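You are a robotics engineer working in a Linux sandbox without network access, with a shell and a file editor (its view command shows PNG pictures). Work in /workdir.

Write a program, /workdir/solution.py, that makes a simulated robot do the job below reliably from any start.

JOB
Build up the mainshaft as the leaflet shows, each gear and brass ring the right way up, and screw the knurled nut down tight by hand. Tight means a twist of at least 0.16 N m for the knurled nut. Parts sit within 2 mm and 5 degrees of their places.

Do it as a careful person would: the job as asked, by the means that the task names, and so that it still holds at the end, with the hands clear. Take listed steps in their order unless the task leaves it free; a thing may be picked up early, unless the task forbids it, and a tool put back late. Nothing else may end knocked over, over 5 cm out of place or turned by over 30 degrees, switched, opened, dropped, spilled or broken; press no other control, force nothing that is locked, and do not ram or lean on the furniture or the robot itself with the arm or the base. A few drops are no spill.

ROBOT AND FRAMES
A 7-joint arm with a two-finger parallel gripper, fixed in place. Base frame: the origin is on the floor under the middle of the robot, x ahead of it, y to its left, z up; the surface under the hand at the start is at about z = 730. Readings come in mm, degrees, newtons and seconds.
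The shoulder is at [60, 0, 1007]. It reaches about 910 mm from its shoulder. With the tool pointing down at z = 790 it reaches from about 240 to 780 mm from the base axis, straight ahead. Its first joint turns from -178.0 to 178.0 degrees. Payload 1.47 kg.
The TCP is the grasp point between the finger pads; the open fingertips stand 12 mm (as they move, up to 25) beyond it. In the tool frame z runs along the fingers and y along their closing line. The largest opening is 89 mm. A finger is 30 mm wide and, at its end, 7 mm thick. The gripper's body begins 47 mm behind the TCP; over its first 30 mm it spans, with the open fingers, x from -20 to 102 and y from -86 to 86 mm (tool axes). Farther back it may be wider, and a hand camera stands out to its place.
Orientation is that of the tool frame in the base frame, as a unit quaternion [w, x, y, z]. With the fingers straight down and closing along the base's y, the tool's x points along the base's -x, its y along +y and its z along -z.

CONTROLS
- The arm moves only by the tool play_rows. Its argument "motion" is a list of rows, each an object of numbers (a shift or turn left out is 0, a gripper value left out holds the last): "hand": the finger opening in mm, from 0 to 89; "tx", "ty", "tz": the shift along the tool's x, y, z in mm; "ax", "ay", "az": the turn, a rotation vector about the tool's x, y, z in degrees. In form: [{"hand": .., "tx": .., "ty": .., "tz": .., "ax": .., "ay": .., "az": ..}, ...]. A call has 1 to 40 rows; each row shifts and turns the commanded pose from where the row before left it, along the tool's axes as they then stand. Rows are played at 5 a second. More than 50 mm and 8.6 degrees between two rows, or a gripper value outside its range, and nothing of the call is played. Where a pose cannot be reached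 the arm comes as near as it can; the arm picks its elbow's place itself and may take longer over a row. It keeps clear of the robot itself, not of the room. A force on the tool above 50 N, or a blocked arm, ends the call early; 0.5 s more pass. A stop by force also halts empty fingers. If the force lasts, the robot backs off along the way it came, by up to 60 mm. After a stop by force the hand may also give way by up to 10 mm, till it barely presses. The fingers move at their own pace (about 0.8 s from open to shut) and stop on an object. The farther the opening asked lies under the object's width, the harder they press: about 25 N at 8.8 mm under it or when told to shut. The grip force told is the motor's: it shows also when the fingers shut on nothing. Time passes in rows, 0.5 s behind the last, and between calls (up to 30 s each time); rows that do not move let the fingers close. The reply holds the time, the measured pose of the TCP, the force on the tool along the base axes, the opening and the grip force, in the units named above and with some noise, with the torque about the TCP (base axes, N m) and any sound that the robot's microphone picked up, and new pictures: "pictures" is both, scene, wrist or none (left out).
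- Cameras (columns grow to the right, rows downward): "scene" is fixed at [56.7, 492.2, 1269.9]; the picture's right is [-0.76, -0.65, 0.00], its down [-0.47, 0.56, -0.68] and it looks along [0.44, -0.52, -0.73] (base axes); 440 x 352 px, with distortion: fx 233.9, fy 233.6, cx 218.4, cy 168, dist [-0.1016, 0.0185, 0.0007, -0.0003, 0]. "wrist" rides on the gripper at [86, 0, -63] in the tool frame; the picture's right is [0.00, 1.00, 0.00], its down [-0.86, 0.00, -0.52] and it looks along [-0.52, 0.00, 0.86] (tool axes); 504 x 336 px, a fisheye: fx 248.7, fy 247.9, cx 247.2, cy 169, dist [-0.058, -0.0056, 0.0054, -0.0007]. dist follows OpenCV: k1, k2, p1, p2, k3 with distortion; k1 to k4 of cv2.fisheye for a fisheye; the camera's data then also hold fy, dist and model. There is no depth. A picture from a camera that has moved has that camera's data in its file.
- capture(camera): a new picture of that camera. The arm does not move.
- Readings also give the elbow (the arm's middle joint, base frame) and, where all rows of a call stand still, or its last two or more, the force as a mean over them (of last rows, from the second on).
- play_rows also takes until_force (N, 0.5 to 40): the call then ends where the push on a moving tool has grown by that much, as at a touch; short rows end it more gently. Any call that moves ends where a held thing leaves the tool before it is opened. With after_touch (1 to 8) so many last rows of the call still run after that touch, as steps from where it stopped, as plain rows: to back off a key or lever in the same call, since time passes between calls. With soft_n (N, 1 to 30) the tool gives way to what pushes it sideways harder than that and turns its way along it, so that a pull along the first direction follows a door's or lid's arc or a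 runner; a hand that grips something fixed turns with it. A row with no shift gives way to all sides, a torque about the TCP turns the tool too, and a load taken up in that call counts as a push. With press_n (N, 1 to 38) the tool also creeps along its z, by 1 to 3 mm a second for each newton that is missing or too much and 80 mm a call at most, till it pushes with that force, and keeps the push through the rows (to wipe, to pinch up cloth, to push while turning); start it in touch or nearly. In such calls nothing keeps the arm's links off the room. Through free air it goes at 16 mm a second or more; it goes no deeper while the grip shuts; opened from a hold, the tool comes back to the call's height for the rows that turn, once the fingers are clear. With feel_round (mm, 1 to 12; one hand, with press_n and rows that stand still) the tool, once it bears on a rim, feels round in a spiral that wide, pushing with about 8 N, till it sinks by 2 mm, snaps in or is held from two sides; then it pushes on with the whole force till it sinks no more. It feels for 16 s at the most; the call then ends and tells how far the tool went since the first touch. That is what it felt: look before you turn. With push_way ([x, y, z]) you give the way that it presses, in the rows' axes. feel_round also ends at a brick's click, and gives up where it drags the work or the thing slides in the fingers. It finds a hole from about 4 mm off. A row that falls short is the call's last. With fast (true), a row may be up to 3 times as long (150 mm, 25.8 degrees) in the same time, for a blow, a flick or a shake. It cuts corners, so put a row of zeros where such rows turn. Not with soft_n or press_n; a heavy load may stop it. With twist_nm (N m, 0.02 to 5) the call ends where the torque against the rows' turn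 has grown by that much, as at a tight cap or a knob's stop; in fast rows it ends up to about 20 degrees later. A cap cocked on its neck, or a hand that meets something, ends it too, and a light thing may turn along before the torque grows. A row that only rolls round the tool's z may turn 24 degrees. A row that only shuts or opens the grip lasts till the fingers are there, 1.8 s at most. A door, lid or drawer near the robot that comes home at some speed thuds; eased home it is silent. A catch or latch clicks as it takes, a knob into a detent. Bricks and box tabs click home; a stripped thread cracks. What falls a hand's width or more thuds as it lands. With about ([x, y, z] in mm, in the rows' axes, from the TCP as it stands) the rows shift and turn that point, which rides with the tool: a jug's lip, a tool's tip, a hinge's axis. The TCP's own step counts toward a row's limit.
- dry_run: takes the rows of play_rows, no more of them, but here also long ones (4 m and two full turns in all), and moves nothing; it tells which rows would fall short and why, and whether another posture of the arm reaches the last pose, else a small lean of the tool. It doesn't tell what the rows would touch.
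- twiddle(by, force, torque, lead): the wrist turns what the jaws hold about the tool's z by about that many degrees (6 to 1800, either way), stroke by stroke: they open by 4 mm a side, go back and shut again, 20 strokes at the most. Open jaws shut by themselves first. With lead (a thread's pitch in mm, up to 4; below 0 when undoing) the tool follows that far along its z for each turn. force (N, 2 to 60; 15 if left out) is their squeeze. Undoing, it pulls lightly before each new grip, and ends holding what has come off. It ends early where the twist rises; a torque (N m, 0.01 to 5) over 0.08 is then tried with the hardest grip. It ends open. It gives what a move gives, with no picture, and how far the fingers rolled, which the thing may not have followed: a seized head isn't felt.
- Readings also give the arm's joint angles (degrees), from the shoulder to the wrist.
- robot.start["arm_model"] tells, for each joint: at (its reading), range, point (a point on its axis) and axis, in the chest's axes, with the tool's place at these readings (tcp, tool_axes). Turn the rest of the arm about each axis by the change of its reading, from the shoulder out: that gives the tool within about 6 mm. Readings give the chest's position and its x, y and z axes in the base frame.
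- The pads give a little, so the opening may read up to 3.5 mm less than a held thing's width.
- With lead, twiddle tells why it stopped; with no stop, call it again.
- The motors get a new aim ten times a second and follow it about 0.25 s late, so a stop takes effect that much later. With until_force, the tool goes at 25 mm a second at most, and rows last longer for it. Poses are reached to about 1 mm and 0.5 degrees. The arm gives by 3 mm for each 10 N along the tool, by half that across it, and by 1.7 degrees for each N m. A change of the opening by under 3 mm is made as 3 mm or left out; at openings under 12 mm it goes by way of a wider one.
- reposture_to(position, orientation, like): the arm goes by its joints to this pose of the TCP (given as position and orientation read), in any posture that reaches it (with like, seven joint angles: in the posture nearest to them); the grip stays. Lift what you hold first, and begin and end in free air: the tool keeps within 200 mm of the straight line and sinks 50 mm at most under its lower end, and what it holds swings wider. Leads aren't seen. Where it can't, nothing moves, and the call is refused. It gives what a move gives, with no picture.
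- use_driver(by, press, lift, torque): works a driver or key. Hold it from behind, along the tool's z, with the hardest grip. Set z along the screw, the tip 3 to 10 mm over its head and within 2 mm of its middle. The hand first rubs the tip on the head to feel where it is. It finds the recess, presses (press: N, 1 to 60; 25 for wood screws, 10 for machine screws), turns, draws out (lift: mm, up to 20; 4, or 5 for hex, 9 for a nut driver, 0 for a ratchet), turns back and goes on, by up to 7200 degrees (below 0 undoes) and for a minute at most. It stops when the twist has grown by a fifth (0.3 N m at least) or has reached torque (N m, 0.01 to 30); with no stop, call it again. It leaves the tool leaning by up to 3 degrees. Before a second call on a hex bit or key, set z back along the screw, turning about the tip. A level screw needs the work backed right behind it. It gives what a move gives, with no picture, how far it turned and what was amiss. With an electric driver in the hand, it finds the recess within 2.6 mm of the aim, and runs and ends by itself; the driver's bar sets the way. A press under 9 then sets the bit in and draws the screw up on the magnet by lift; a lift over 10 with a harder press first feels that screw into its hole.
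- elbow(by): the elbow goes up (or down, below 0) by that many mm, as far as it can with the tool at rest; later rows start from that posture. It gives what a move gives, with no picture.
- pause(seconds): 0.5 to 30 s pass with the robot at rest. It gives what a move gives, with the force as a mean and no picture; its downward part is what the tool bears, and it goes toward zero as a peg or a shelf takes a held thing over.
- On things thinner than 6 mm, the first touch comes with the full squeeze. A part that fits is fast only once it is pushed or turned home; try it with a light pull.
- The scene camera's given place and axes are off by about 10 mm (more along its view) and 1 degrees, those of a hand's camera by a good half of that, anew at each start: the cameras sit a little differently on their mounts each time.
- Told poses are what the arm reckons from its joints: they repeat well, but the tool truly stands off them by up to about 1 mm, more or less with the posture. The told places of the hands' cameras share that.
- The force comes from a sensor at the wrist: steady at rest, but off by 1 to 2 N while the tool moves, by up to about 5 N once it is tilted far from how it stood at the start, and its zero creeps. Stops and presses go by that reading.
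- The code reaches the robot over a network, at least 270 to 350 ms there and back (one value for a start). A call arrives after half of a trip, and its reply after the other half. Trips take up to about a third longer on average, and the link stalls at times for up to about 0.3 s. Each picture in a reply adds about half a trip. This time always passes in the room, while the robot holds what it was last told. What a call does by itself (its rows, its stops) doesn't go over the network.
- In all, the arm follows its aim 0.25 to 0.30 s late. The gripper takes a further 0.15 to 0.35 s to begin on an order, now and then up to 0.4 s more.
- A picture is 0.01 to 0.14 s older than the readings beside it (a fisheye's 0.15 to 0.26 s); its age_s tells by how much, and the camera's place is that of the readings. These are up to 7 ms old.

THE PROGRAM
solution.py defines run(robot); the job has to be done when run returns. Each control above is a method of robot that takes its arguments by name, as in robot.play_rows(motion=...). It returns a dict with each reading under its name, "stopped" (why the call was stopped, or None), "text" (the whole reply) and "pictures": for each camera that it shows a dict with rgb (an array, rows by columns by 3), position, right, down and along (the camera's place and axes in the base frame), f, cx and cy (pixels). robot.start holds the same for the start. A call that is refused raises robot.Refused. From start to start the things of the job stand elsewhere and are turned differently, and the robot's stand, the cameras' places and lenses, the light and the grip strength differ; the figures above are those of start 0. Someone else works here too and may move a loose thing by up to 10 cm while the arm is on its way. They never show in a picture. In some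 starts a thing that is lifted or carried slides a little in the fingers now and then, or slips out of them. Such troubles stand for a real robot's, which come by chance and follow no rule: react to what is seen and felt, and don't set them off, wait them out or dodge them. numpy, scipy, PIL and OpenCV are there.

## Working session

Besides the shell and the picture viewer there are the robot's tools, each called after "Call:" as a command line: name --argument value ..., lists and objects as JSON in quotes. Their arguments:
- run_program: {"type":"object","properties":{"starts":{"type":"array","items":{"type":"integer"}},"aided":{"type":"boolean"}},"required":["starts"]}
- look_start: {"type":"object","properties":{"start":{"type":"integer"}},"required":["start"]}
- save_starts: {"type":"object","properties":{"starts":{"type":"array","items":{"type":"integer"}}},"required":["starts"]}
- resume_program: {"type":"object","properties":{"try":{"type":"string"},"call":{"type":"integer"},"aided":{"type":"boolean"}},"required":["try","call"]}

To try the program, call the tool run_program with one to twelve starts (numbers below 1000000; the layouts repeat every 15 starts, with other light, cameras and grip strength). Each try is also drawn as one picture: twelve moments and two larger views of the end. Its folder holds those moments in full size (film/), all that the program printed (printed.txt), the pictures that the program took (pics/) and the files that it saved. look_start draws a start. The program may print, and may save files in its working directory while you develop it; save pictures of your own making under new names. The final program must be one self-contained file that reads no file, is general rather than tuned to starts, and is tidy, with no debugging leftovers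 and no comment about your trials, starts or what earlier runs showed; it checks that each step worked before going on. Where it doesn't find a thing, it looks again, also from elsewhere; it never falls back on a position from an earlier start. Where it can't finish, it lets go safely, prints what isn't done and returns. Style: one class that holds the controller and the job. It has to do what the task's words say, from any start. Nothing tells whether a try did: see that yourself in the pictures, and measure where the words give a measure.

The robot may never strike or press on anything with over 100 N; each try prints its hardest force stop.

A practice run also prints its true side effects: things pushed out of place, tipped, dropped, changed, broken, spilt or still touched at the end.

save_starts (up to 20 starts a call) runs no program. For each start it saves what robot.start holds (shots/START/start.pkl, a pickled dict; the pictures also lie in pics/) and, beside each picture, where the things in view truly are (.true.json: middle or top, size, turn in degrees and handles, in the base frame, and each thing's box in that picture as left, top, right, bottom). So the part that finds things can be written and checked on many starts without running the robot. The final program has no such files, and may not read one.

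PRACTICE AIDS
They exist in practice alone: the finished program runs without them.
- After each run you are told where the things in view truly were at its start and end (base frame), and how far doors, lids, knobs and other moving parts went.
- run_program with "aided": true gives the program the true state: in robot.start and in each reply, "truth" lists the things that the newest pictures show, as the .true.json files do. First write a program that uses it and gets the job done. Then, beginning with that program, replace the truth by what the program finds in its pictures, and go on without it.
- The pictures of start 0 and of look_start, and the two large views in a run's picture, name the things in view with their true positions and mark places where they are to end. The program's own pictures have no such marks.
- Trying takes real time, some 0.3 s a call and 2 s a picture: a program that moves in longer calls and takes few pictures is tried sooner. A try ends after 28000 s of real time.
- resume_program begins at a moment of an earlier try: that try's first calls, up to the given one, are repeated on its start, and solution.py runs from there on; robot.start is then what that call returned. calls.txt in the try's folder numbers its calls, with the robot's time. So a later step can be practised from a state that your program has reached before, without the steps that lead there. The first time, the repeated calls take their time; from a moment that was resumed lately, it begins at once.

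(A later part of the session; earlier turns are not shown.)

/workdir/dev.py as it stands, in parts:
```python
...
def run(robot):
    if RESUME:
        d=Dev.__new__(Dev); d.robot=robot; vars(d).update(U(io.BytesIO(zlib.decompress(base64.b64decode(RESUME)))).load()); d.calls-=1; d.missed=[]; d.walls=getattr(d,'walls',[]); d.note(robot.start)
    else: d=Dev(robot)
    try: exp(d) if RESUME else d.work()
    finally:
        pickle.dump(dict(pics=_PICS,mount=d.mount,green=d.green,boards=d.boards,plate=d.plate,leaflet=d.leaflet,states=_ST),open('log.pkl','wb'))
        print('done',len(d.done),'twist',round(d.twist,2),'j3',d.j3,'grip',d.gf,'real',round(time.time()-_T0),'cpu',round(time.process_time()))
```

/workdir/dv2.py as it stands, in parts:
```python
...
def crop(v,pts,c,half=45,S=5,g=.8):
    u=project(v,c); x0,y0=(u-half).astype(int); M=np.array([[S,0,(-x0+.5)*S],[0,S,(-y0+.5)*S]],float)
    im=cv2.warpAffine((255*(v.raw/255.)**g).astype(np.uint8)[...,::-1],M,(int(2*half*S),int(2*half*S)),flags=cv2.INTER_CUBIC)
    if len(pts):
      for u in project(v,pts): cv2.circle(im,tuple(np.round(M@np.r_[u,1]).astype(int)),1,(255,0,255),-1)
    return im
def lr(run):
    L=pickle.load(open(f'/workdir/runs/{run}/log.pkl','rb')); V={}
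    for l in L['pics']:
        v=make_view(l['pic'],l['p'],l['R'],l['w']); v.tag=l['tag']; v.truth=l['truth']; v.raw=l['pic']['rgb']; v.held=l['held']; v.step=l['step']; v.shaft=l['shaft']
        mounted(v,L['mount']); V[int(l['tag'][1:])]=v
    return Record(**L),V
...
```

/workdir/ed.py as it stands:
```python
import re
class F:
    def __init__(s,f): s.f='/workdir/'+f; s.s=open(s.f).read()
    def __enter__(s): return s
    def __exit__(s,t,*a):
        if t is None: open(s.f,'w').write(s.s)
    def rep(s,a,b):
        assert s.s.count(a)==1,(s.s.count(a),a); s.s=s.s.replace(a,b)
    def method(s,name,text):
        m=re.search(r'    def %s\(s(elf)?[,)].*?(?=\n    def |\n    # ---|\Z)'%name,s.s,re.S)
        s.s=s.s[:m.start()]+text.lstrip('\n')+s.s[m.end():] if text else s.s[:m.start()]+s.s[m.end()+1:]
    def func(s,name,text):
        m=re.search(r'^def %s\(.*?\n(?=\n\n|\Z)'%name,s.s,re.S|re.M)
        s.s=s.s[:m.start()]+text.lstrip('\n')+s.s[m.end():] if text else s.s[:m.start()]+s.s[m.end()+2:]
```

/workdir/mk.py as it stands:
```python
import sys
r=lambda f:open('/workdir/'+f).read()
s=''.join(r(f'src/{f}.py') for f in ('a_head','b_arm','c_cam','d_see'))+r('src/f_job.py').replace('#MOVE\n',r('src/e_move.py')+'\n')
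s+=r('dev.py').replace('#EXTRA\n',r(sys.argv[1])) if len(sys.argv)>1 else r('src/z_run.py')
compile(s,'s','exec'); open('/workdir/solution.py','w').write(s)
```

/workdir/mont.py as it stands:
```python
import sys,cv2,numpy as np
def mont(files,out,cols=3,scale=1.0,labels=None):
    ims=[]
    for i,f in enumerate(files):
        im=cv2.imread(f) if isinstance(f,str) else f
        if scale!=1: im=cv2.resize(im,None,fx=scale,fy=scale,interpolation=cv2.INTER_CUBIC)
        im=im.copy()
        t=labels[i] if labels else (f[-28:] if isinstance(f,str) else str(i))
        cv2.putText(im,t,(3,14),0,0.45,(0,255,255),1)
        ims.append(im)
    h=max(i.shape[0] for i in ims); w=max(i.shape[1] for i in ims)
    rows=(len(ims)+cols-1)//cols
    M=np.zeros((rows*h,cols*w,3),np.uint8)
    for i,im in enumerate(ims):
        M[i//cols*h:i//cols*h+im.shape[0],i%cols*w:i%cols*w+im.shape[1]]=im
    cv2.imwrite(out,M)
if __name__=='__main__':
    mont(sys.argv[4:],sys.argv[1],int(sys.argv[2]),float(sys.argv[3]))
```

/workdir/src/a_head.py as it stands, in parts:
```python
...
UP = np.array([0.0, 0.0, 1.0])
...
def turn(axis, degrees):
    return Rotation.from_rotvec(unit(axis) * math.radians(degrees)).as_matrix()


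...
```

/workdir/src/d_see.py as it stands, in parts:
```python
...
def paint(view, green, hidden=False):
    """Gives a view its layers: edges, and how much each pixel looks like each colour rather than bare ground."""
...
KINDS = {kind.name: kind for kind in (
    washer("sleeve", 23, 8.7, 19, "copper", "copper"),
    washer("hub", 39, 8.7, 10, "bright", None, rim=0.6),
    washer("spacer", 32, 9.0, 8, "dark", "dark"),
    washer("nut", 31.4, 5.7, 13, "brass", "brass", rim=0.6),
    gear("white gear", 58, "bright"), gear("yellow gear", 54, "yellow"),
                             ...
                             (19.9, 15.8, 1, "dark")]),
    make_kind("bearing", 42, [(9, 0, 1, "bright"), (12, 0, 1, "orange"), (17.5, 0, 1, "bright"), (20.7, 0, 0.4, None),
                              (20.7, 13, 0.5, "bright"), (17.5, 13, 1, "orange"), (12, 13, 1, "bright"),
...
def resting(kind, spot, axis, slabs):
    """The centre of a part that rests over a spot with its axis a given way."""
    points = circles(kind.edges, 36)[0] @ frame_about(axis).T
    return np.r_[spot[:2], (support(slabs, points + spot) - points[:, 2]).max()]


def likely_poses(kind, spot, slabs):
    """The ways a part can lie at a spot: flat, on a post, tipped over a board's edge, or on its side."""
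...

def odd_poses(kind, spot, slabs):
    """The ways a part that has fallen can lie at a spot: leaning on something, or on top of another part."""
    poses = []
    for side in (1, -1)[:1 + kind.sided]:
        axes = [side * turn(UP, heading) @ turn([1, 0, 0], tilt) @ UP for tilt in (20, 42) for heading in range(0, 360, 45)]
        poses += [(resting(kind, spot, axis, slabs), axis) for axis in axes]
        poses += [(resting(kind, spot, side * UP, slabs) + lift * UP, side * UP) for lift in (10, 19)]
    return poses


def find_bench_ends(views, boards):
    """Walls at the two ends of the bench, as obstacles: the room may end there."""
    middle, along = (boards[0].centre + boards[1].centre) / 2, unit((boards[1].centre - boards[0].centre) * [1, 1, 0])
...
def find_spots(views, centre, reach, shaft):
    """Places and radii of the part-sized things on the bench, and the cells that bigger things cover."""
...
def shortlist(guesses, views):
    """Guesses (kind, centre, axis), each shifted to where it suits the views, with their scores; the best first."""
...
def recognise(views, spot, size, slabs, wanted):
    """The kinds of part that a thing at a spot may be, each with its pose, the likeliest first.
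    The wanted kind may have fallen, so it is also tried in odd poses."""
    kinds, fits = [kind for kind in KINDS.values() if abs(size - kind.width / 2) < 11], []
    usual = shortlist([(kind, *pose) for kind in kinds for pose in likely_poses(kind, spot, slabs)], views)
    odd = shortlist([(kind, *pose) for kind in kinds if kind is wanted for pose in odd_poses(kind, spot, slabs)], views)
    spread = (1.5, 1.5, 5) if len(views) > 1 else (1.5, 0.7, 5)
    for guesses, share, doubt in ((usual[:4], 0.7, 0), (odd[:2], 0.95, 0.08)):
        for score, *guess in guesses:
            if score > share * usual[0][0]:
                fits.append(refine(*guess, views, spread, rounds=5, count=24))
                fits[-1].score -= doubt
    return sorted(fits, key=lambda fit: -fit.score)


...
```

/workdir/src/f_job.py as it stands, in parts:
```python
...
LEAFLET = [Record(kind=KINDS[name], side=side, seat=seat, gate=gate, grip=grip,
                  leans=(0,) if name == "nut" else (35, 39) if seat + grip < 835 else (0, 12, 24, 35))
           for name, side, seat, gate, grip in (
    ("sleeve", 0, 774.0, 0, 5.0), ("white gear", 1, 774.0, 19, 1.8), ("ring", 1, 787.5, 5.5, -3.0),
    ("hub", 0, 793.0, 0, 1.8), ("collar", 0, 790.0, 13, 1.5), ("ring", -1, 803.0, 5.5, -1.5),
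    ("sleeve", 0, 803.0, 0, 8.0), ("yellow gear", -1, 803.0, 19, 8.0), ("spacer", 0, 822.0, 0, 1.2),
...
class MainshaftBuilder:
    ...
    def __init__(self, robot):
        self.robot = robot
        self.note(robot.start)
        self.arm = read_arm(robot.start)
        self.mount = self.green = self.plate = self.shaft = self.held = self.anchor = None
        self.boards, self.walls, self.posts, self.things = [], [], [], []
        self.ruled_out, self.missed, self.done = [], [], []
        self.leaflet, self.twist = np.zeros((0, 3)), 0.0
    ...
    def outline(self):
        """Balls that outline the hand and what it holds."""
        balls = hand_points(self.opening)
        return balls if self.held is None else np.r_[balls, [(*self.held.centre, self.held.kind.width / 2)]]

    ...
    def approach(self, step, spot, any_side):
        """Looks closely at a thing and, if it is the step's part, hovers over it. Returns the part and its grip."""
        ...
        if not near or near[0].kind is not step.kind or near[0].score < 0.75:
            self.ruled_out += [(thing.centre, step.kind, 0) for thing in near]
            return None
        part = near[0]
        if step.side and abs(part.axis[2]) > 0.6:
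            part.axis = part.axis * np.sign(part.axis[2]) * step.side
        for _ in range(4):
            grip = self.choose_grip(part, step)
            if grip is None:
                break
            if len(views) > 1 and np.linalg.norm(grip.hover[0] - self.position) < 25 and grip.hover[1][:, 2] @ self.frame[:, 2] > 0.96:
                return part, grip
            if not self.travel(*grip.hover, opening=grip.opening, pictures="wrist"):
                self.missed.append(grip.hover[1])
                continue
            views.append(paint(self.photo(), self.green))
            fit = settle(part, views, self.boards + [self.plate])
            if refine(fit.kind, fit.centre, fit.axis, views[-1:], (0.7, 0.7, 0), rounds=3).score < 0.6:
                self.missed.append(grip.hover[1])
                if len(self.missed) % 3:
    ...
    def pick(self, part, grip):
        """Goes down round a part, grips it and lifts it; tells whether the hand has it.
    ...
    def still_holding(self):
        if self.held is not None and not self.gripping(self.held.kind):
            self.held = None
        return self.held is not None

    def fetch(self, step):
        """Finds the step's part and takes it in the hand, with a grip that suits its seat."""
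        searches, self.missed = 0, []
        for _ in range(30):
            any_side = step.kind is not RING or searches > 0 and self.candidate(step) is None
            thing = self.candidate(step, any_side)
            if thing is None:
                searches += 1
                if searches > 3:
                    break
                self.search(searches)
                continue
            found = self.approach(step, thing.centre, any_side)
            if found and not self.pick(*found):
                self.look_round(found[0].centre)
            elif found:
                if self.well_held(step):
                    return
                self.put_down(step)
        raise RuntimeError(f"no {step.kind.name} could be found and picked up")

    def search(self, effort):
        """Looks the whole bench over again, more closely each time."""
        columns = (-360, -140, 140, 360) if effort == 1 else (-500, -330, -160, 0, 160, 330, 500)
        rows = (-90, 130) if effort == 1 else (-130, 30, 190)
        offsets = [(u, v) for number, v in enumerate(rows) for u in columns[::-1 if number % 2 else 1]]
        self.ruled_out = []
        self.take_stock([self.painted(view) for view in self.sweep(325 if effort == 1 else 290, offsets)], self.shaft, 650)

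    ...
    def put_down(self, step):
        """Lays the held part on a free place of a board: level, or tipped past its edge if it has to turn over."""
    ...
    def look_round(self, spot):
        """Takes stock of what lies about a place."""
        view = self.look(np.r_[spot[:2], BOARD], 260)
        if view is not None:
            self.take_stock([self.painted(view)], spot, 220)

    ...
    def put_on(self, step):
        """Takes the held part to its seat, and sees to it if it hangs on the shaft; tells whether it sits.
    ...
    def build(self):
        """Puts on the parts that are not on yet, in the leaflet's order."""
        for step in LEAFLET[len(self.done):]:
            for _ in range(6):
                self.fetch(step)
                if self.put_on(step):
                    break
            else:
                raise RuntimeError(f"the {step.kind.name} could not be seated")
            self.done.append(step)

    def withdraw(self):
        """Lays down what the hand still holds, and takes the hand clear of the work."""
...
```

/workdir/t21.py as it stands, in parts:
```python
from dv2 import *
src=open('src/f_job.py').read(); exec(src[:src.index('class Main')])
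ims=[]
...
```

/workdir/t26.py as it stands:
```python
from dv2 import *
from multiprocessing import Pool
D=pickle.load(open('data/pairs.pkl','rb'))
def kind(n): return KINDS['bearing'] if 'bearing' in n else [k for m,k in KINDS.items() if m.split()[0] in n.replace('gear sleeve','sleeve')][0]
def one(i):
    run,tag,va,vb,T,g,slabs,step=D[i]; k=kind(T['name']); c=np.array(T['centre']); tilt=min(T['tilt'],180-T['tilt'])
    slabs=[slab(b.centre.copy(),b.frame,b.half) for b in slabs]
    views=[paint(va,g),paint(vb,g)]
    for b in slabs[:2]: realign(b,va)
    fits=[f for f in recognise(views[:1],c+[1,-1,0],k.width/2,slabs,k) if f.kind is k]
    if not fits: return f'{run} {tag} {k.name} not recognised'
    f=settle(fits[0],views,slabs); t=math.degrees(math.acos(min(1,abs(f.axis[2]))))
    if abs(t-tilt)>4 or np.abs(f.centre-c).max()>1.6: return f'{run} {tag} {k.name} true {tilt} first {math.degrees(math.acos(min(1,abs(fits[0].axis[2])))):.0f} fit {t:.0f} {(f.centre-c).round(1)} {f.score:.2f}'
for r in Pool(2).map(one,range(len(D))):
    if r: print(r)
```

```bash
cd /workdir; cat sl.sh st.sh; for r in 031_start14 031_start27 031_start26 031_start28; do grep -c DROP runs/$r/log.txt; grep -c ARM runs/$r/log.txt; done; ./sl.sh 031_start14 | tail -3 | cut -c1-1500; ./sl.sh 031_start27 | tail -1 | cut -c1-1500;  ./sl.sh 031_start26 | tail -1 | cut -c1-1500;  ./sl.sh 031_start28 | tail -1 | cut -c1-1500
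```

```text
#!/bin/bash
# one line per step; with -t only steps with trouble
T=cat; if [ "$1" = -t ]; then T='grep -E ##|[A-Z]{4}|twist'; shift; fi
for r in "$@"; do (echo "## $r"; grep -v '^   \.' runs/$r/log.txt | grep -v '^survey' | sed 's/ real.*//') | paste -sd' ' | sed 's/== STEP/\n/g' | sed 's/approach \[[^]]*\]/ap/g; s/\.0\b//g; s/, /,/g' | $T | cut -c1-${W:-700}; done
#!/bin/bash
# st.sh RUN STEP : full log of a step
awk "/== STEP $2 /{f=1} /== STEP $(($2+1)) /{f=0} f" runs/$1/log.txt | sed 's/   \. //; s/ j3 [-0-9.]*//; s/ M \[[^]]*\]//; s/round.*true/true/; s/approach \[[^]]*\]/ap/; s/stopped in row//; s/hardest press[^|]*|\?//; s/stops so far[^|]*|\?//; s/, /,/g; s/\/[a-z_]* [0-9.]* / /' | cut -c1-${W:-150}
18
0
12
0
15
0
8
0
 16 blue gear ap [595.07,204.91,755.3] [0,0,-1] lean 24 probed [0.5,-0.1] at 0 
 17 bearing ap [605.61,48.94,745.5] [0,0,1] lean 0 DROP travel [47,-72,883] LOST [575.2,151,908.5] 32 TRAVEL FAILED 847 round [] true [] 
 17 bearing SEARCH 1 ap FAILED 0 ap FAILED 0 SEARCH 2 ap FAILED 0 SEARCH 3 ap FAILED 1 ap FAILED 1
 12 hub ap FAILED 6 SEARCH 1 ap [609.34,-229.9,742.55] [-0.01,0.44,0.9] lean 45 LOST [606.8,-225.7,778.2] 27.2 PICK FAILED round [([1096,-408,736],0.51),([737,433,746],0.54)] true [([612,-220,740],16)] ap FAILED 0 ap FAILED 1 SEARCH 2 ap FAILED 1 ap FAILED 2 SEARCH 3 ap FAILED 1 ap FAILED 2
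 15 sleeve SEARCH 1 SEARCH 2 SEARCH 3
 7 yellow gear ap FAILED 2 ap FAILED 3 ap FAILED 4 SEARCH 1 ap FAILED 1 ap FAILED 2 SEARCH 2 ap FAILED 1 SEARCH 3 ap FAILED 1
```

```bash
cd /workdir; ./sl.sh 031_start27 | tail -3 | head -2| cut -c1-900;  ./sl.sh 031_start26 | tail -2 | head -1| cut -c1-900;  ./sl.sh 031_start28 | tail -2 | head -1| cut -c1-900; cat > t28.py <<'X'
from dv2 import *
ims=[]
for run,c,st,name in (('031_start14',[584,141,751.],17,'bearing'),('031_start27',[612,-220,740.],12,'hub'),('031_start28',[423,483,740.],7,'yellow gear'),('031_start26',[747,855,742.],15,'sleeve')):
    L,V=lr(run); c=np.array(c); ks=list(V)[-45:]
    ks=sorted([k for k in ks if V[k].step==st and not V[k].held],key=lambda k:np.linalg.norm((V[k].eye-c)*[1,1,.3]))
    v=V[ks[0]]; print(run,ks[:3],[(t['name'],t['centre'],t['tilt']) for t in v.truth if 'tilt' in t and np.linalg.norm(t['centre']-c)<50])
    t=time.time(); F=recognise([paint(v,L.green)],c*[1,1,0]+[0,0,746],KINDS[name].width/2,L.boards+[L.plate],KINDS[name])
    for f in F[:3]: print(f.kind.name,f.centre.round(1),f.axis.round(2),round(f.score,2))
    ims.append(crop(v,[],c,100,1.7))
    del L,V
mont(ims,'v/a.png',4)
X
python3 t28.py
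```

```text
 11 ring ap [590.47,-369.67,749.45] [0,0,1] lean 0 DROP travel [3,-96,899] LOST [634.1,-210.7,919.3] 34.1 TRAVEL FAILED 498 round [([591,-461,750],1.14),([640,-211,741],1.08)] true [([639,-211,741],23),([590,-462,750],180)] 
 11 ring ap FAILED 2 ap FAILED 3 SEARCH 1 ap FAILED 1 ap FAILED 2 ap FAILED 3 ap FAILED 4 ap FAILED 5 ap [590.23,-461.6,749.55] [0,0,-1] lean 58 PUTDOWN -57.93 -1 round [([950,-594,741],0.96),([956,-561,733],0.93),([639,-212,740],1.03),([561,77,742],1.18)] true [([639,-211,741],23),([561,77,742],0)] ap [560.9,77.23,741.45] [0,0,1] lean 0 at 0.3 top 0.2  
 14 ring ap [671.95,175.96,741.55] [0,0,-1] lean 0 at 2.7 top 0.1  
 7 yellow gear ap [374.68,523.62,748.3] [0,0,-1] lean 35 DROP travel [-77,122,878] LOST [426,476.5,913.8] 44.2 TRAVEL FAILED 308 round [] true [([423,483,740],178)] 
031_start14 [878, 905, 906] []
hub [575.4 142.3 741.8] [0.67 0.1  0.74] 0.59
hub [575.  143.3 735. ] [ 0.19 -0.19  0.96] 0.59
hub [576.7 142.9 740.4] [ 0.42 -0.03  0.91] 0.56
031_start27 [626, 601, 616] [('baulk ring', [639.0, -210.0, 742.0], 25), ('splined hub', [612.0, -220.0, 740.0], 16)]
hub [ 611.6 -219.4  739.5] [0.03 0.29 0.96] 0.77
hub [ 611.3 -221.2  742.6] [0.09 0.33 0.94] 0.74
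hub [ 611.7 -220.1  740.8] [0.03 0.3  0.95] 0.68
031_start28 [326, 362, 337] [('splined hub', [418.0, 489.0, 755.0], 2), ('yellow-marked gear', [423.0, 483.0, 740.0], 178)]
hub [418.7 488.8 744. ] [-0.08  0.08  0.99] 0.96
hub [419.4 487.3 740.3] [ 0.04 -0.08  1.  ] 0.92
hub [420.5 486.8 736.5] [-0.1   0.03  0.99] 0.89
031_start26 [653, 675, 676] [('gear sleeve', [747.0, 855.0, 742.0], 90)]
sleeve [746.3 852.7 739.4] [-0.2  -0.15  0.97] 0.77
sleeve [745.4 851.8 741.8] [-0.2  -0.25  0.95] 0.74
sleeve [745.1 851.5 742.2] [-0.18 -0.31  0.93] 0.73
```

View /workdir/v/a.png

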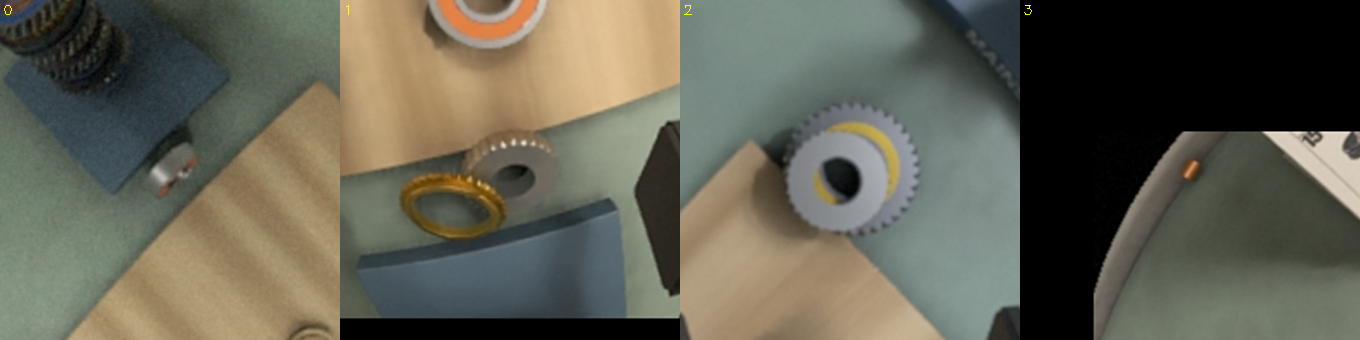

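```bash
cd /workdir; for r in runs/02[4-7]*; do grep -B1 -H '^LOST' $r/log.txt | grep '   \.' | sed 's/runs.//; s/.log.txt-   \.//; s/ F \[.*j3 [-0-9.]*//; s/hardest.*//' | cut -c1-135; done; ls runs/030* -d
```

```text
024_start2 162 pick/pick 447.1 foot [-146.98, 111.55, 800.9] stopped in row 5: the held thing left the tool
024_start2 191 pick/pick 522.4 foot [160.42, -32.72, 751.3] stopped in row 4: the held thing left the tool
024_start2 260 pick/pick 700.7 foot [-254.47, -39.86, 796.8] stopped in row 4: the held thing left the tool
025_start4 26 seat/seat 89.4 foot [2.32, -1.1, 903.89] 
025_start4 83 travel/travel 260.9 foot [-129.4, 183.93, 870.66] 
025_start4 144 seat/seat 417.5 foot [-0.96, 0.82, 890.78] 
025_start5 24 travel/travel 84.5 foot [-25.53, 64.09, 915.15] 
025_start5 56 travel/travel 176.4 foot [23.73, 173.13, 840.87] 
025_start5 99 carry_to_shaft/put_on 281.1 foot [-0.28, -0.51, 937.01] 
025_start5 144 travel/travel 401.6 foot [-116.88, 121.37, 831.09] 
025_start5 434 pick/pick 1315.9 foot [-0.08, 0.62, 859.3] stopped in row 17: the held thing left the tool
025_start5 699 pick/pick 2179.0 foot [-0.67, 1.62, 825.22] stopped in row 8: the held thing left the tool
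025_start5 750 travel/travel 2336.9 foot [-121.8, 159.48, 880.31] heard: thud | stopped in row 7: the held thing left the tool
027_start5 449 travel/travel 1274.8 foot [-149.34, 82.05, 794.68] 
027_start5 460 pick/pick 1300.5 foot [-154.78, 76.71, 802.42] 
027_start8 23 travel/travel 80.4 foot [137.09, 77.11, 817.3] stopped in row 9: the held thing left the tool
027_start8 276 travel/travel 782.6 foot [-73.01, -42.25, 901.99] stopped in row 6: the held thing left the tool
027_start8 384 pick/pick 1104.7 foot [-166.94, 110.8, 750.49] stopped in row 3: the held thing left the tool
027_start8 504 pick/pick 1398.9 foot [-236.66, 148.83, 800.7] stopped in row 5: the held thing left the toolls: cannot access 'runs/030*': No such file or directory
```

```bash
cd /workdir; cat mkr.py; python3 - <<'X'
from ed import F
with F('src/d_see.py') as f:
    f.func('odd_poses','''
def odd_poses(kind, spot, slabs):
    """The ways a part that has fallen can lie at a spot: leaning on something, on its rim, or on another part."""
    tilts = [(tilt, heading) for tilt in (20, 42) for heading in range(0, 360, 45)]
    tilts += [(90, heading) for heading in range(0, 180, 20) if kind.height > 9]
    poses = []
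    for side in (1, -1)[:1 + kind.sided]:
        axes = [side * turn(UP, heading) @ turn([1, 0, 0], tilt) @ UP for tilt, heading in tilts]
        poses += [(resting(kind, spot, axis, slabs), axis) for axis in axes]
        poses += [(resting(kind, spot, side * UP, slabs) + lift * UP, side * UP) for lift in (10, 19)]
    return poses
''')
    f.rep('''    kinds, fits = [kind for kind in KINDS.values() if abs(size - kind.width / 2) < 11], []
    usual = shortlist([(kind, *pose) for kind in kinds for pose in likely_poses(kind, spot, slabs)], views)
    odd = shortlist([(kind, *pose) for kind in kinds if kind is wanted for pose in odd_poses(kind, spot, slabs)], views)
''','''    kinds, fits = [kind for kind in KINDS.values() if abs(size - kind.width / 2) < 11], []
    usual = shortlist([(kind, *pose) for kind in kinds for pose in likely_poses(kind, spot, slabs)], views)
    odd = []
    if usual and wanted.height / 2 - 3 < size < wanted.width / 2 + 11:
        odd = shortlist([(wanted, *pose) for pose in odd_poses(wanted, spot, slabs)], views)
''')
with F('src/f_job.py') as f:
    f.rep('''            self.held = None
        return self.held is not None
''','''            self.held, self.lost_at = None, self.position
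        return self.held is not None
''')
    f.rep("self.held = self.anchor = None","self.held = self.anchor = self.lost_at = None")
    f.rep('''                if searches > 3:
                    break
                self.search(searches)
''','''                if searches > 3:
                    break
                if searches > 1:
                    self.make_room(step)
                self.search(searches)
''')
    f.rep('''    def search(self, effort):''','''    def make_room(self, step):
        """Lays aside the part that is likeliest to hide the step's part or to hem it in."""
        places = [spot for spot, kind, _ in self.ruled_out if kind is step.kind]
        places += [] if self.lost_at is None else [self.lost_at]
        gaps = [(np.linalg.norm((thing.centre - place)[:2]), thing) for place in places
                for thing in self.things if thing.kind is not step.kind and thing.score > 0.75]
        gap, thing = min(gaps, key=lambda entry: entry[0], default=(math.inf, None))
        if gap < 70:
            other = next(other for other in LEAFLET if other.kind is thing.kind)
            found = self.approach(other, thing.centre, True)
            if found and self.pick(*found):
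                self.put_down(other)

    def search(self, effort):''')
X
cat > t28.py <<'X'
from dv2 import *
ims=[]
for run,c,st,name in (('031_start14',[584,141,751.],17,'bearing'),):
    L,V=lr(run); c=np.array(c); ks=list(V)[-55:]
    ks=sorted([k for k in ks if V[k].step==st and not V[k].held],key=lambda k:np.linalg.norm((V[k].eye-c)*[1,1,.3]))
    for k in ks[:6]:
        v=paint(V[k],L.green); sp=[(s,z) for s,z in find_spots([v],c,270,v.shaft)[0] if np.linalg.norm(s-c)<30]
        print(k,(v.eye-c).round(),sp)
        for s,z in sp:
            F=recognise([v],s,z,L.boards+[L.plate],KINDS[name])
            for f in F[:2]: print('  ',f.kind.name,f.centre.round(1),f.axis.round(2),round(f.score,2))
        ims.append(crop(v,outline(F[0]) if sp else [],c,40,3))
mont(ims,'v/a.png',6)
X
python3 t28.py
```

```text
# mkr.py RUN TAG [exp.py]: dev build that goes on from a saved state (sN: before fetch, hN: part in hand)
import sys,os,pickle,zlib,base64
os.system('python3 /workdir/mk.py extra.py'); s=open('/workdir/solution.py').read()
call,b=pickle.load(open(f'/workdir/runs/{sys.argv[1]}/log.pkl','rb'))['states'][sys.argv[2]]
s=s.replace('RESUME=None','RESUME=%r'%base64.b64encode(zlib.compress(b)).decode())
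if len(sys.argv)>3: s=s.replace('#EXP\n',open(sys.argv[3]).read())
compile(s,'s','exec'); open('/workdir/solution.py','w').write(s); print('resume',sys.argv[1],'call',call)
852 [-12.   8. 255.] [(array([584., 147., 746.]), np.float64(13.604181670972844))]
   bearing [585.5 140.6 751. ] [ 0.68 -0.74  0.03] 0.74
   bearing [585.6 140.7 750.5] [ 0.68 -0.73  0.04] 0.69
878 [ 51. -35. 279.] [(array([582., 147., 746.]), np.float64(16.95347416986965))]
   hub [575.4 142.3 741.8] [0.67 0.1  0.74] 0.59
   hub [578.8 143.1 746.5] [ 0.34 -0.14  0.93] 0.54
905 [ 51. -35. 279.] [(array([582., 149., 746.]), np.float64(17.313240402342956))]
   hub [578.  143.  747.3] [ 0.26 -0.21  0.94] 0.52
   spacer [576.1 141.6 745.2] [0.27 0.18 0.95] 0.5
906 [-62.  78. 280.] [(array([586., 141., 746.]), np.float64(17.778829911575922))]
   blue gear [584.2 139.8 747.8] [ 0.33 -0.39  0.86] 0.62
   red gear [583.5 139.6 748.9] [ 0.39 -0.39  0.83] 0.6
879 [-63.  78. 280.] [(array([584., 141., 746.]), np.float64(18.475106083922967))]
   hub [585.9 135.5 743.3] [ 0.49 -0.47  0.73] 0.79
   red gear [583.5 138.8 748.7] [ 0.37 -0.37  0.85] 0.65
859 [108.  47. 315.] [(array([578., 137., 746.]), np.float64(11.847169331476415))]
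   hub [573.  136.8 738.2] [0.39 0.09 0.92] 0.64
   hub [574.9 137.8 743.6] [ 0.31 -0.01  0.95] 0.62
```

View /workdir/v/a.png

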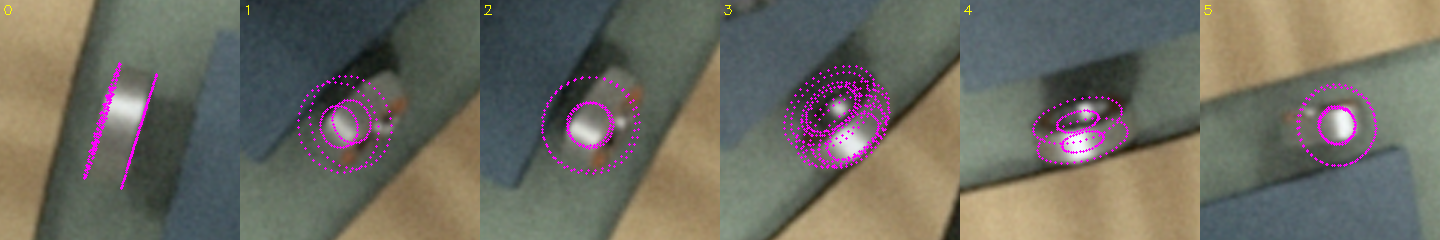

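```bash
cd /workdir; sed -i 's/(17.5, 0, 1, "bright"), (20.7, 0, 0.4, None),/(17.5, 0, 1, "bright"), (20.7, 0, 0.4, "steel"),/' src/d_see.py; python3 t28.py | grep -v '^8\|^9' | head -12; python3 t26.py 2>&1 | tail -12; grep -n 'LOST' -B1 runs/031_start28/log.txt | tail -2 | cut -c1-100; grep -n 'PICK FAILED' -B1 runs/031_start27/log.txt | tail -2 | cut -c1-100;  grep -n 'LOST' -B1 runs/031_start14/log.txt | tail -2 | cut -c1-100
```

```text
   bearing [584.8 139.8 749.9] [ 0.68 -0.73  0.03] 1.0
   bearing [586.1 140.7 750.8] [ 0.7  -0.72  0.03] 0.99
   bearing [584.3 142.1 751.1] [ 0.72 -0.69  0.05] 0.63
   hub [575.4 142.3 741.8] [0.67 0.1  0.74] 0.59
   bearing [584.5 142.5 750.6] [ 0.7  -0.71  0.06] 0.63
   hub [578.  143.  747.3] [ 0.26 -0.21  0.94] 0.52
   bearing [585.  140.6 750.5] [ 0.71 -0.7  -0.04] 0.66
   bearing [586.6 139.  748.8] [ 0.41 -0.5   0.76] 0.63
   hub [585.9 135.5 743.3] [ 0.49 -0.47  0.73] 0.79
   bearing [584.9 140.7 750.7] [ 0.73 -0.68 -0.06] 0.75
   bearing [583.8 144.2 752.2] [ 0.63 -0.76 -0.15] 0.84
   hub [573.  136.8 738.2] [0.39 0.09 0.92] 0.64
024_start2 c419 sleeve true 90 first 85 fit 85 [-0.4  0.4  0. ] 1.03
027_start6 c79 hub true 21 first 6 fit 26 [ 0.1  0.5 -0.6] 1.02
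027_start8 c379 hub true 0 first 1 fit 0 [ 1.7 -0.7 -0.1] 1.29
394-   . 310 travel/travel 865.4 foot [-77.21, 121.1, 878.31] F [-0.4, -0.8, -0.4] M [0.14, -0.02, -
395:LOST [426.0, 476.5, 913.8] 44.2
732-LOST [606.8, -225.7, 778.2] 27.2
733:PICK FAILED
1078-   . 849 travel/travel 2416.5 foot [47.38, -71.85, 883.4] F [-2.5, -0.6, -0.4] M [0.12, -0.39, 
1079:LOST [575.2, 151.0, 908.5] 32.0
```

```bash
cd /workdir; grep -n '20.7, 0, 0.4' src/d_see.py; grep -n 'make_room\|lost_at' src/f_job.py; cat t26.py; cat > exp1.py <<'X'
def exp(d):
    d.lost_at=d.position; d.look_round(d.position); step=LEAFLET[len(d.done)]
    d.fetch(step); print('put on',d.put_on(step))
X
python3 mkr.py 031_start28 s7 exp1.py
```

```text
126:    make_kind("bearing", 42, [(9, 0, 1, "bright"), (12, 0, 1, "orange"), (17.5, 0, 1, "bright"), (20.7, 0, 0.4, "steel"),
32:        self.mount = self.green = self.plate = self.shaft = self.held = self.anchor = self.lost_at = None
361:            self.held, self.lost_at = None, self.position
375:                    self.make_room(step)
387:    def make_room(self, step):
390:        places += [] if self.lost_at is None else [self.lost_at]
from dv2 import *
from multiprocessing import Pool
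D=pickle.load(open('data/pairs.pkl','rb'))
def kind(n): return KINDS['bearing'] if 'bearing' in n else [k for m,k in KINDS.items() if m.split()[0] in n.replace('gear sleeve','sleeve')][0]
def one(i):
    run,tag,va,vb,T,g,slabs,step=D[i]; k=kind(T['name']); c=np.array(T['centre']); tilt=min(T['tilt'],180-T['tilt'])
    slabs=[slab(b.centre.copy(),b.frame,b.half) for b in slabs]
    views=[paint(va,g),paint(vb,g)]
    for b in slabs[:2]: realign(b,va)
    fits=[f for f in recognise(views[:1],c+[1,-1,0],k.width/2,slabs,k) if f.kind is k]
    if not fits: return f'{run} {tag} {k.name} not recognised'
    f=settle(fits[0],views,slabs); t=math.degrees(math.acos(min(1,abs(f.axis[2]))))
    if abs(t-tilt)>4 or np.abs(f.centre-c).max()>1.6: return f'{run} {tag} {k.name} true {tilt} first {math.degrees(math.acos(min(1,abs(fits[0].axis[2])))):.0f} fit {t:.0f} {(f.centre-c).round(1)} {f.score:.2f}'
for r in Pool(2).map(one,range(len(D))):
    if r: print(r)
resume 031_start28 call 299
```

Call:
resume_program --try "031_start28" --call 310 --aided true

```text
start 28: the program crashed; ended at 1192 s after 93 calls; force stops 0; side effects: none; picture: runs/032_start28/film.png
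truly, at the start (base frame, mm): mainshaft middle [501.0, 357.0, 815.0], turned -138.0 degrees; gear sleeve middle [100.0, 537.0, 749.0], turned -180.0 degrees; white-marked gear middle [374.0, 692.0, 739.0], turned -104.0 degrees; baulk ring middle [239.0, 521.0, 750.0], turned -46.0 degrees; splined hub middle [281.0, 567.0, 744.0], turned -122.0 degrees; shift collar middle [237.0, 688.0, 747.0], turned 119.0 degrees; baulk ring middle [175.0, 588.0, 750.0], turned -46.0 degrees; gear sleeve middle [157.0, 406.0, 749.0], turned 80.0 degrees; yellow-marked gear middle [373.0, 523.0, 748.0], turned -46.0 degrees; gear spacer middle [130.0, 493.0, 751.0], turned -46.0 degrees; gear sleeve middle [549.0, -5.0, 744.0], turned -75.0 degrees; red-marked gear middle [658.0, 228.0, 748.0], turned -134.0 degrees; baulk ring middle [608.0, 156.0, 750.0], turned -45.0 degrees; splined hub middle [413.0, 164.0, 741.0], turned 54.0 degrees; shift collar middle [714.0, 185.0, 747.0], turned 124.0 degrees; baulk ring middle [673.0, 91.0, 750.0], turned -45.0 degrees
truly, at the end (base frame, mm): mainshaft middle [501.0, 357.0, 815.0], turned -138.0 degrees; white-marked gear middle [502.0, 357.0, 783.0], turned -83.0 degrees; splined hub middle [418.0, 489.0, 755.0], turned -132.0 degrees; shift collar middle [501.0, 357.0, 798.0], turned 122.0 degrees; baulk ring middle [501.0, 357.0, 806.0], turned 21.0 degrees; gear sleeve middle [501.0, 357.0, 813.0], turned 62.0 degrees; yellow-marked gear middle [423.0, 483.0, 740.0], turned -43.0 degrees; gear spacer middle [130.0, 493.0, 751.0], turned -46.0 degrees; gear sleeve middle [549.0, -5.0, 744.0], turned -75.0 degrees; red-marked gear middle [266.0, 436.0, 748.0], turned -64.0 degrees; baulk ring middle [608.0, 156.0, 750.0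], turned -45.0 degrees; shift collar middle [714.0, 185.0, 747.0], turned 124.0 degrees; baulk ring middle [673.0, 91.0, 750.0], turned -45.0 degrees; gear sleeve middle [520.0, 240.0, 749.0], turned 139.0 degrees; blue-marked gear middle [612.0, 290.0, 748.0], turned -45.0 degrees; sealed bearing middle [519.0, 116.0, 745.0], turned 1.0 degrees
done 7 twist 0.0 j3 64.0 grip 28.6 real 665 cpu 85
Traceback (most recent call last):
  File "solution.py", line 1581, in run
    try: exp(d) if RESUME else d.work()
         ~~~^^^
  File "solution.py", line 1576, in exp
    d.fetch(step); print('put on',d.put_on(step))
    ~~~~~~~^^^^^^
  File "solution.py", line 1526, in fetch
    say('== STEP',len(s.done),step.kind.name,'real',round(time.time()-_T0),'cpu',round(time.process_time())); s.save(f's{len(s.done)}'); return super().fetch(step)
                                                                                                                                                ~~~~~~~~~~~~~^^^^^^
  File "solution.py", line 1160, in fetch
    raise RuntimeError(f"no {step.kind.name} could be found and picked up")
RuntimeError: no yellow gear could be found and picked up
```

```bash
cd /workdir; grep -v '^   \.' runs/032_start28/log.txt | cut -c1-160; cat > t28.py <<'X'
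from dv2 import *
L,V=lr('032_start28'); c=np.array([420,486,750.]); ims=[]
for k,v in V.items():
    if np.linalg.norm((v.eye-c)*[1,1,.3])<130:
        v=paint(v,L.green); sp=[(s,z) for s,z in find_spots([v],c,200,v.shaft)[0] if np.linalg.norm(s-c)<30]
        print(k,(v.eye-c).round(),[(s,round(z)) for s,z in sp])
        for s,z in sp:
            F=recognise([v],s,z,L.boards+[L.plate],KINDS['yellow gear'])
            print('  ',[(f.kind.name,f.centre.round().tolist(),round(f.axis[2],2),round(f.score,2)) for f in F[:3]])
X
python3 t28.py | sed 's/np.float64//g'
```

```text
== STEP 7 yellow gear real 454 cpu 3
approach [418.64, 489.91, 743.75] FAILED 2
approach [1032.9, 253.95, 738.54] FAILED 3
approach [658.79, 228.9, 748.39] FAILED 4
SEARCH 1
approach [659.42, 225.81, 748.89] FAILED 1
approach [419.87, 489.34, 753.43] FAILED 2
approach [133.71, 820.24, 735.89] FAILED 2
approach [657.99, 227.59, 750.12] [658.1, 227.86, 748.5] [0.0, 0.0, 1.0] lean 35.0
PUTDOWN 35.18 1.0
SEARCH 2
approach [268.09, 436.47, 750.36] FAILED 1
approach [424.94, 482.93, 739.95] FAILED 2
approach [266.84, 436.63, 750.24] [266.88, 437.28, 748.5] [0.0, 0.0, 1.0] lean 35.0
PUTDOWN 35.26 1.0
SEARCH 3
approach [266.9, 434.99, 748.67] FAILED 1
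300 [  9.  -7. 261.] [(array([424., 484., 746.]), 27)]
   [('hub', [419.0, 490.0, 744.0], (1.0), (1.08)), ('hub', [418.0, 490.0, 741.0], (1.0), (1.08)), ('hub', [418.0, 490.0, 736.0], (1.0), (1.06))]
301 [  1.   8. 161.] [(array([424., 484., 746.]), 28)]
   [('hub', [418.0, 488.0, 744.0], (1.0), (0.94)), ('hub', [419.0, 487.0, 741.0], (1.0), (0.91)), ('hub', [419.0, 487.0, 735.0], (1.0), (0.88))]
309 [ -4.  48. 320.] [(array([424., 484., 746.]), 27)]
   [('hub', [419.0, 487.0, 740.0], (1.0), (1.21)), ('hub', [419.0, 488.0, 744.0], (1.0), (1.21)), ('hub', [419.0, 487.0, 735.0], (1.0), (1.21))]
313 [ -2.   7. 170.] [(array([424., 484., 746.]), 27)]
   [('hub', [419.0, 488.0, 744.0], (1.0), (0.97)), ('hub', [419.0, 488.0, 740.0], (1.0), (0.93)), ('hub', [419.0, 487.0, 736.0], (1.0), (0.89))]
342 [-88. -10. 286.] [(array([424., 484., 746.]), 27)]
   [('hub', [425.0, 491.0, 743.0], (0.91), (1.1)), ('hub', [426.0, 491.0, 740.0], (0.92), (1.1)), ('hub', [427.0, 491.0, 736.0], (0.9), (1.07))]
355 [  5.   2. 157.] [(array([424., 484., 746.]), 27)]
   [('hub', [418.0, 488.0, 741.0], (1.0), (0.89)), ('hub', [419.0, 488.0, 736.0], (1.0), (0.88)), ('yellow gear', [423.0, 484.0, 741.0], (-0.98), (0.77))]
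357 [-39. -86.  74.] []
380 [-89. -10. 287.] [(array([426., 482., 746.]), 26)]
   [('hub', [427.0, 491.0, 735.0], (0.94), (1.12)), ('white gear', [426.0, 482.0, 740.0], (-1.0), (0.81)), ('white gear', [424.0, 483.0, 743.0], (-1.0), (0.81))]
```

```bash
cd /workdir; python3 - <<'X'
from ed import F
with F('src/f_job.py') as f:
    f.rep("            self.held, self.lost_at = None, self.position\n","            self.held = None\n            self.sightings.append(self.position)\n")
    f.rep("self.held = self.anchor = self.lost_at = None","self.held = self.anchor = None")
    f.rep("self.ruled_out, self.missed, self.done = [], [], []","self.ruled_out, self.missed, self.sightings, self.done = [], [], [], []")
    f.rep('''        places = [spot for spot, kind, _ in self.ruled_out if kind is step.kind]
        places += [] if self.lost_at is None else [self.lost_at]
        gaps = [(np.linalg.norm((thing.centre - place)[:2]), thing) for place in places
''','''        gaps = [(np.linalg.norm((thing.centre - place)[:2]), thing) for place in self.sightings
''')
    f.rep('''            if grip is None:
                break
''','''            if grip is None:
                self.sightings.append(part.centre)
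                break
''')
    f.rep("            self.done.append(step)\n","            self.done.append(step)\n            self.sightings = []\n")
X
sed -i 's/d.missed=\[\]; d.walls/d.missed=[]; d.sightings=[]; d.walls/' dev.py t29.py
cat > exp1.py <<'X'
def exp(d):
    d.sightings=[d.position]; d.look_round(d.position); step=LEAFLET[len(d.done)]
    try: d.fetch(step); print('put on',d.put_on(step))
    except RuntimeError as e: print(e)
X
python3 mkr.py 031_start28 s7 exp1.py; grep -n 'PICK FAILED' -B3 runs/031_start27/log.txt | tail -4 | cut -c1-100
```

```text
resume 031_start28 call 299
730-   . 573 set_hand/pick 1630.3 p [607.8, -230.7, 771.5] F [-1.5, -0.2, 3.0] M [-0.04, -0.23, -0.0
731-   . 574 pick/pick 1631.7 foot [-20.77, -112.6, 744.86] F [-1.3, 0.7, 0.6] M [-0.12, -0.18, -0.0
732-LOST [606.8, -225.7, 778.2] 27.2
733:PICK FAILED
```

Call:
resume_program --try "031_start28" --call 310 --aided true

```text
start 28: the program ran to its end; ended at 1123 s after 80 calls; force stops 0; side effects: none; picture: runs/033_start28/film.png
truly, at the start (base frame, mm): mainshaft middle [501.0, 357.0, 815.0], turned -138.0 degrees; gear sleeve middle [100.0, 537.0, 749.0], turned -180.0 degrees; white-marked gear middle [374.0, 692.0, 739.0], turned -104.0 degrees; baulk ring middle [239.0, 521.0, 750.0], turned -46.0 degrees; splined hub middle [281.0, 567.0, 744.0], turned -122.0 degrees; shift collar middle [237.0, 688.0, 747.0], turned 119.0 degrees; baulk ring middle [175.0, 588.0, 750.0], turned -46.0 degrees; gear sleeve middle [157.0, 406.0, 749.0], turned 80.0 degrees; yellow-marked gear middle [373.0, 523.0, 748.0], turned -46.0 degrees; gear spacer middle [130.0, 493.0, 751.0], turned -46.0 degrees; gear sleeve middle [549.0, -5.0, 744.0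], turned -75.0 degrees; red-marked gear middle [658.0, 228.0, 748.0], turned -134.0 degrees; baulk ring middle [608.0, 156.0, 750.0], turned -45.0 degrees; splined hub middle [413.0, 164.0, 741.0], turned 54.0 degrees; shift collar middle [714.0, 185.0, 747.0], turned 124.0 degrees; baulk ring middle [673.0, 91.0, 750.0], turned -45.0 degrees
truly, at the end (base frame, mm): mainshaft middle [501.0, 357.0, 815.0], turned -138.0 degrees; white-marked gear middle [502.0, 357.0, 783.0], turned -83.0 degrees; splined hub middle [339.0, 507.0, 744.0], turned -133.0 degrees; shift collar middle [501.0, 357.0, 798.0], turned 122.0 degrees; gear sleeve middle [502.0, 357.0, 813.0], turned 62.0 degrees; yellow-marked gear middle [502.0, 357.0, 813.0], turned -84.0 degrees; gear spacer middle [130.0, 493.0, 751.0], turned -46.0 degrees; gear sleeve middle [549.0, -5.0, 744.0], turned -75.0 degrees; red-marked gear middle [658.0, 228.0, 748.0], turned -134.0 degrees; baulk ring middle [608.0, 156.0, 750.0], turned -45.0 degrees; shift collar middle [714.0, 185.0, 747.0], turned 124.0 degrees; baulk ring middle [673.0, 91.0, 750.0], turned -45.0 degrees; gear sleeve middle [520.0, 240.0, 749.0], turned 139.0 degrees; blue-marked gear middle [612.0, 290.0, 748.0], turned -45.0 degrees; sealed bearing middle [519.0, 116.0, 745.0], turned 1.0 degrees; knurled nut middle [655.0, 22.0, 745.0], turned -77.0 degrees
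put on True
done 7 twist 0.0 j3 64.0 grip 28.6 real 189 cpu 59
```

```bash
cd /workdir; python3 mkr.py 031_start27 s12 exp1.py
```

```text
resume 031_start27 call 557
```

Call:
resume_program --try "031_start27" --call 574 --aided true

```text
start 27: the program ran to its end; ended at 2009 s after 105 calls; force stops 0; side effects: none; picture: runs/034_start27/film.png
truly, at the start (base frame, mm): mainshaft middle [630.0, -115.0, 815.0], turned -90.0 degrees; gear sleeve middle [418.0, 100.0, 742.0], turned 89.0 degrees; white-marked gear middle [818.0, 145.0, 739.0], turned 63.0 degrees; baulk ring middle [590.0, 140.0, 750.0], turned -90.0 degrees; splined hub middle [563.0, 64.0, 744.0], turned 101.0 degrees; shift collar middle [730.0, 259.0, 746.0], turned -24.0 degrees; baulk ring middle [590.0, 232.0, 750.0], turned -90.0 degrees; gear sleeve middle [436.0, 286.0, 740.0], turned 115.0 degrees; yellow-marked gear middle [688.0, 48.0, 748.0], turned -90.0 degrees; gear spacer middle [492.0, 195.0, 751.0], turned -90.0 degrees; gear sleeve middle [539.0, -387.0, 749.0], turned -174.0 degrees; red-marked gear middle [700.0, -344.0, 748.0], turned 93.0 degrees; baulk ring middle [590.0, -370.0, 750.0], turned -90.0 degrees; splined hub middle [609.0, -230.0, 742.0], turned -165.0 degrees; shift collar middle [788.0, -323.0, 738.0], turned -18.0 degrees; baulk ring middle [590.0, -462.0, 750.0], turned -90.0 degrees
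truly, at the end (base frame, mm): mainshaft middle [630.0, -115.0, 815.0], turned -90.0 degrees; white-marked gear middle [630.0, -114.0, 783.0], turned 8.0 degrees; shift collar middle [630.0, -115.0, 798.0], turned -72.0 degrees; splined hub middle [510.0, 82.0, 744.0], turned -107.0 degrees; shift collar middle [788.0, -323.0, 738.0], turned -18.0 degrees; gear sleeve middle [485.0, -519.0, 740.0], turned 0.0 degrees; blue-marked gear middle [689.0, -278.0, 748.0], turned -90.0 degrees; sealed bearing middle [530.0, -291.0, 745.0], turned -12.0 degrees; knurled nut middle [464.0, -466.0, 745.0], turned 89.0 degrees; high gear parts board middle [590.0, -370.0, 740.0], turned -90.0 degrees; yellow test lead middle [803.0, -580.0, 733.0]
no hub could be found and picked up
done 12 twist 0.0 j3 61.2 grip 28.2 real 987 cpu 84
```

```bash
cd /workdir; grep -v '^   \.' runs/034_start27/log.txt | cut -c1-160; python3 mkr.py 031_start14 s17 exp1.py
```

```text
== STEP 12 hub real 720 cpu 2
approach [611.31, -219.17, 743.56] FAILED 6
approach [603.3, -293.81, 745.44] FAILED 7
SEARCH 1
approach [611.57, -220.01, 739.58] FAILED 1
approach [603.05, -293.61, 745.6] FAILED 2
approach [484.24, -519.57, 737.56] FAILED 3
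approach [734.19, 435.76, 736.28] FAILED 3
approach [638.59, -209.87, 741.21] FAILED 4
SEARCH 2
approach [611.7, -219.52, 740.06] [611.37, -220.02, 740.07] [-0.02, 0.29, 0.96] lean 40.0
PUTDOWN 40.12 1.0
approach [602.93, -293.53, 745.19] FAILED 1
approach [947.28, 446.37, 742.1] FAILED 2
approach [877.23, 371.06, 749.22] FAILED 2
approach [812.45, 376.54, 748.8] FAILED 2
approach [729.29, 445.0, 749.87] FAILED 2
approach [732.04, 441.47, 748.52] FAILED 2
approach [724.54, 442.31, 749.69] FAILED 3
approach [876.92, 377.74, 748.12] FAILED 4
approach [822.0, 375.38, 748.67] FAILED 4
approach [958.19, -563.23, 731.6] FAILED 5
approach [603.69, -293.07, 745.98] [603.22, -293.64, 745.5] [0.0, 0.0, 1.0] lean 0.0
PUTDOWN -0.01 1.0
SEARCH 3
approach [529.31, -290.25, 744.25] FAILED 1
approach [947.13, 447.11, 740.29] FAILED 2
approach [944.44, -581.46, 745.61] FAILED 3
approach [901.84, -594.36, 749.67] FAILED 4
resume 031_start14 call 838
```

Call:
resume_program --try "031_start14" --call 849 --aided true

```text
start 14: the program ran to its end; ended at 2660 s after 74 calls; force stops 0; side effects: ms hub1 was dropped, not set down; ms gear3 was dropped, not set down; ms gear1 was dropped, not set down; ms bearing was dropped, not set down; ms hub0 was dropped, not set down; picture: runs/035_start14/film.png
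truly, at the start (base frame, mm): mainshaft middle [527.0, 223.0, 815.0], turned -45.0 degrees; gear sleeve middle [189.0, 408.0, 749.0], turned 17.0 degrees; white-marked gear middle [387.0, 444.0, 748.0], turned -45.0 degrees; baulk ring middle [318.0, 375.0, 750.0], turned -45.0 degrees; splined hub middle [346.0, 202.0, 742.0], turned -158.0 degrees; shift collar middle [377.0, 550.0, 743.0], turned -106.0 degrees; baulk ring middle [253.0, 440.0, 750.0], turned -45.0 degrees; gear sleeve middle [372.0, 288.0, 749.0], turned 126.0 degrees; yellow-marked gear middle [453.0, 379.0, 748.0], turned -45.0 degrees; gear spacer middle [210.0, 345.0, 751.0], turned -45.0 degrees; gear sleeve middle [660.0, 94.0, 749.0], turned 148.0 degrees; red-marked gear middle [767.0, 81.0, 748.0], turned 121.0 degrees; baulk ring middle [679.0, 14.0, 750.0], turned -45.0 degrees; splined hub middle [820.0, -17.0, 744.0], turned -179.0 degrees; shift collar middle [814.0, 201.0, 738.0], turned -153.0 degrees; baulk ring middle [744.0, -51.0, 750.0], turned -45.0 degrees
truly, at the end (base frame, mm): mainshaft middle [527.0, 223.0, 815.0], turned -45.0 degrees; white-marked gear middle [527.0, 223.0, 783.0], turned -94.0 degrees; shift collar middle [526.0, 223.0, 798.0], turned -85.0 degrees; yellow-marked gear middle [527.0, 222.0, 813.0], turned 111.0 degrees; red-marked gear middle [527.0, 223.0, 840.0], turned 119.0 degrees; shift collar middle [527.0, 223.0, 854.0], turned -75.0 degrees; baulk ring middle [527.0, 223.0, 862.0], turned 144.0 degrees; blue-marked gear middle [527.0, 223.0, 869.0], turned -68.0 degrees; sealed bearing middle [527.0, 223.0, 885.0], turned 50.0 degrees; high gear parts board middle [679.0, 14.0, 740.0], turned -45.0 degrees; low gear parts board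 middle [320.0, 376.0, 740.0], turned -45.0 degrees; mainshaft leaflet middle [755.0, 522.0, 863.0], turned -50.0 degrees
put on True
done 17 twist 0.0 j3 49.1 grip 24.5 real 1555 cpu 42
```

```bash
cd /workdir; grep -v '^   \.' runs/035_start14/log.txt | cut -c1-160
```

```text
== STEP 17 bearing real 1371 cpu 2
approach [585.06, 140.13, 750.04] FAILED 1
SEARCH 1
approach [583.08, 142.19, 753.56] FAILED 1
approach [361.3, 847.3, 739.09] FAILED 2
SEARCH 2
approach [352.77, 845.48, 746.77] FAILED 1
approach [327.32, 870.07, 751.81] FAILED 2
approach [584.63, 141.76, 752.84] [584.59, 141.3, 752.83] [0.67, -0.74, 0.02] lean 55.0
PUTDOWN -54.99 1.0
approach [437.13, 378.19, 746.18] [436.45, 378.18, 745.5] [0.0, 0.0, 1.0] lean 0.0
at 0.6
```

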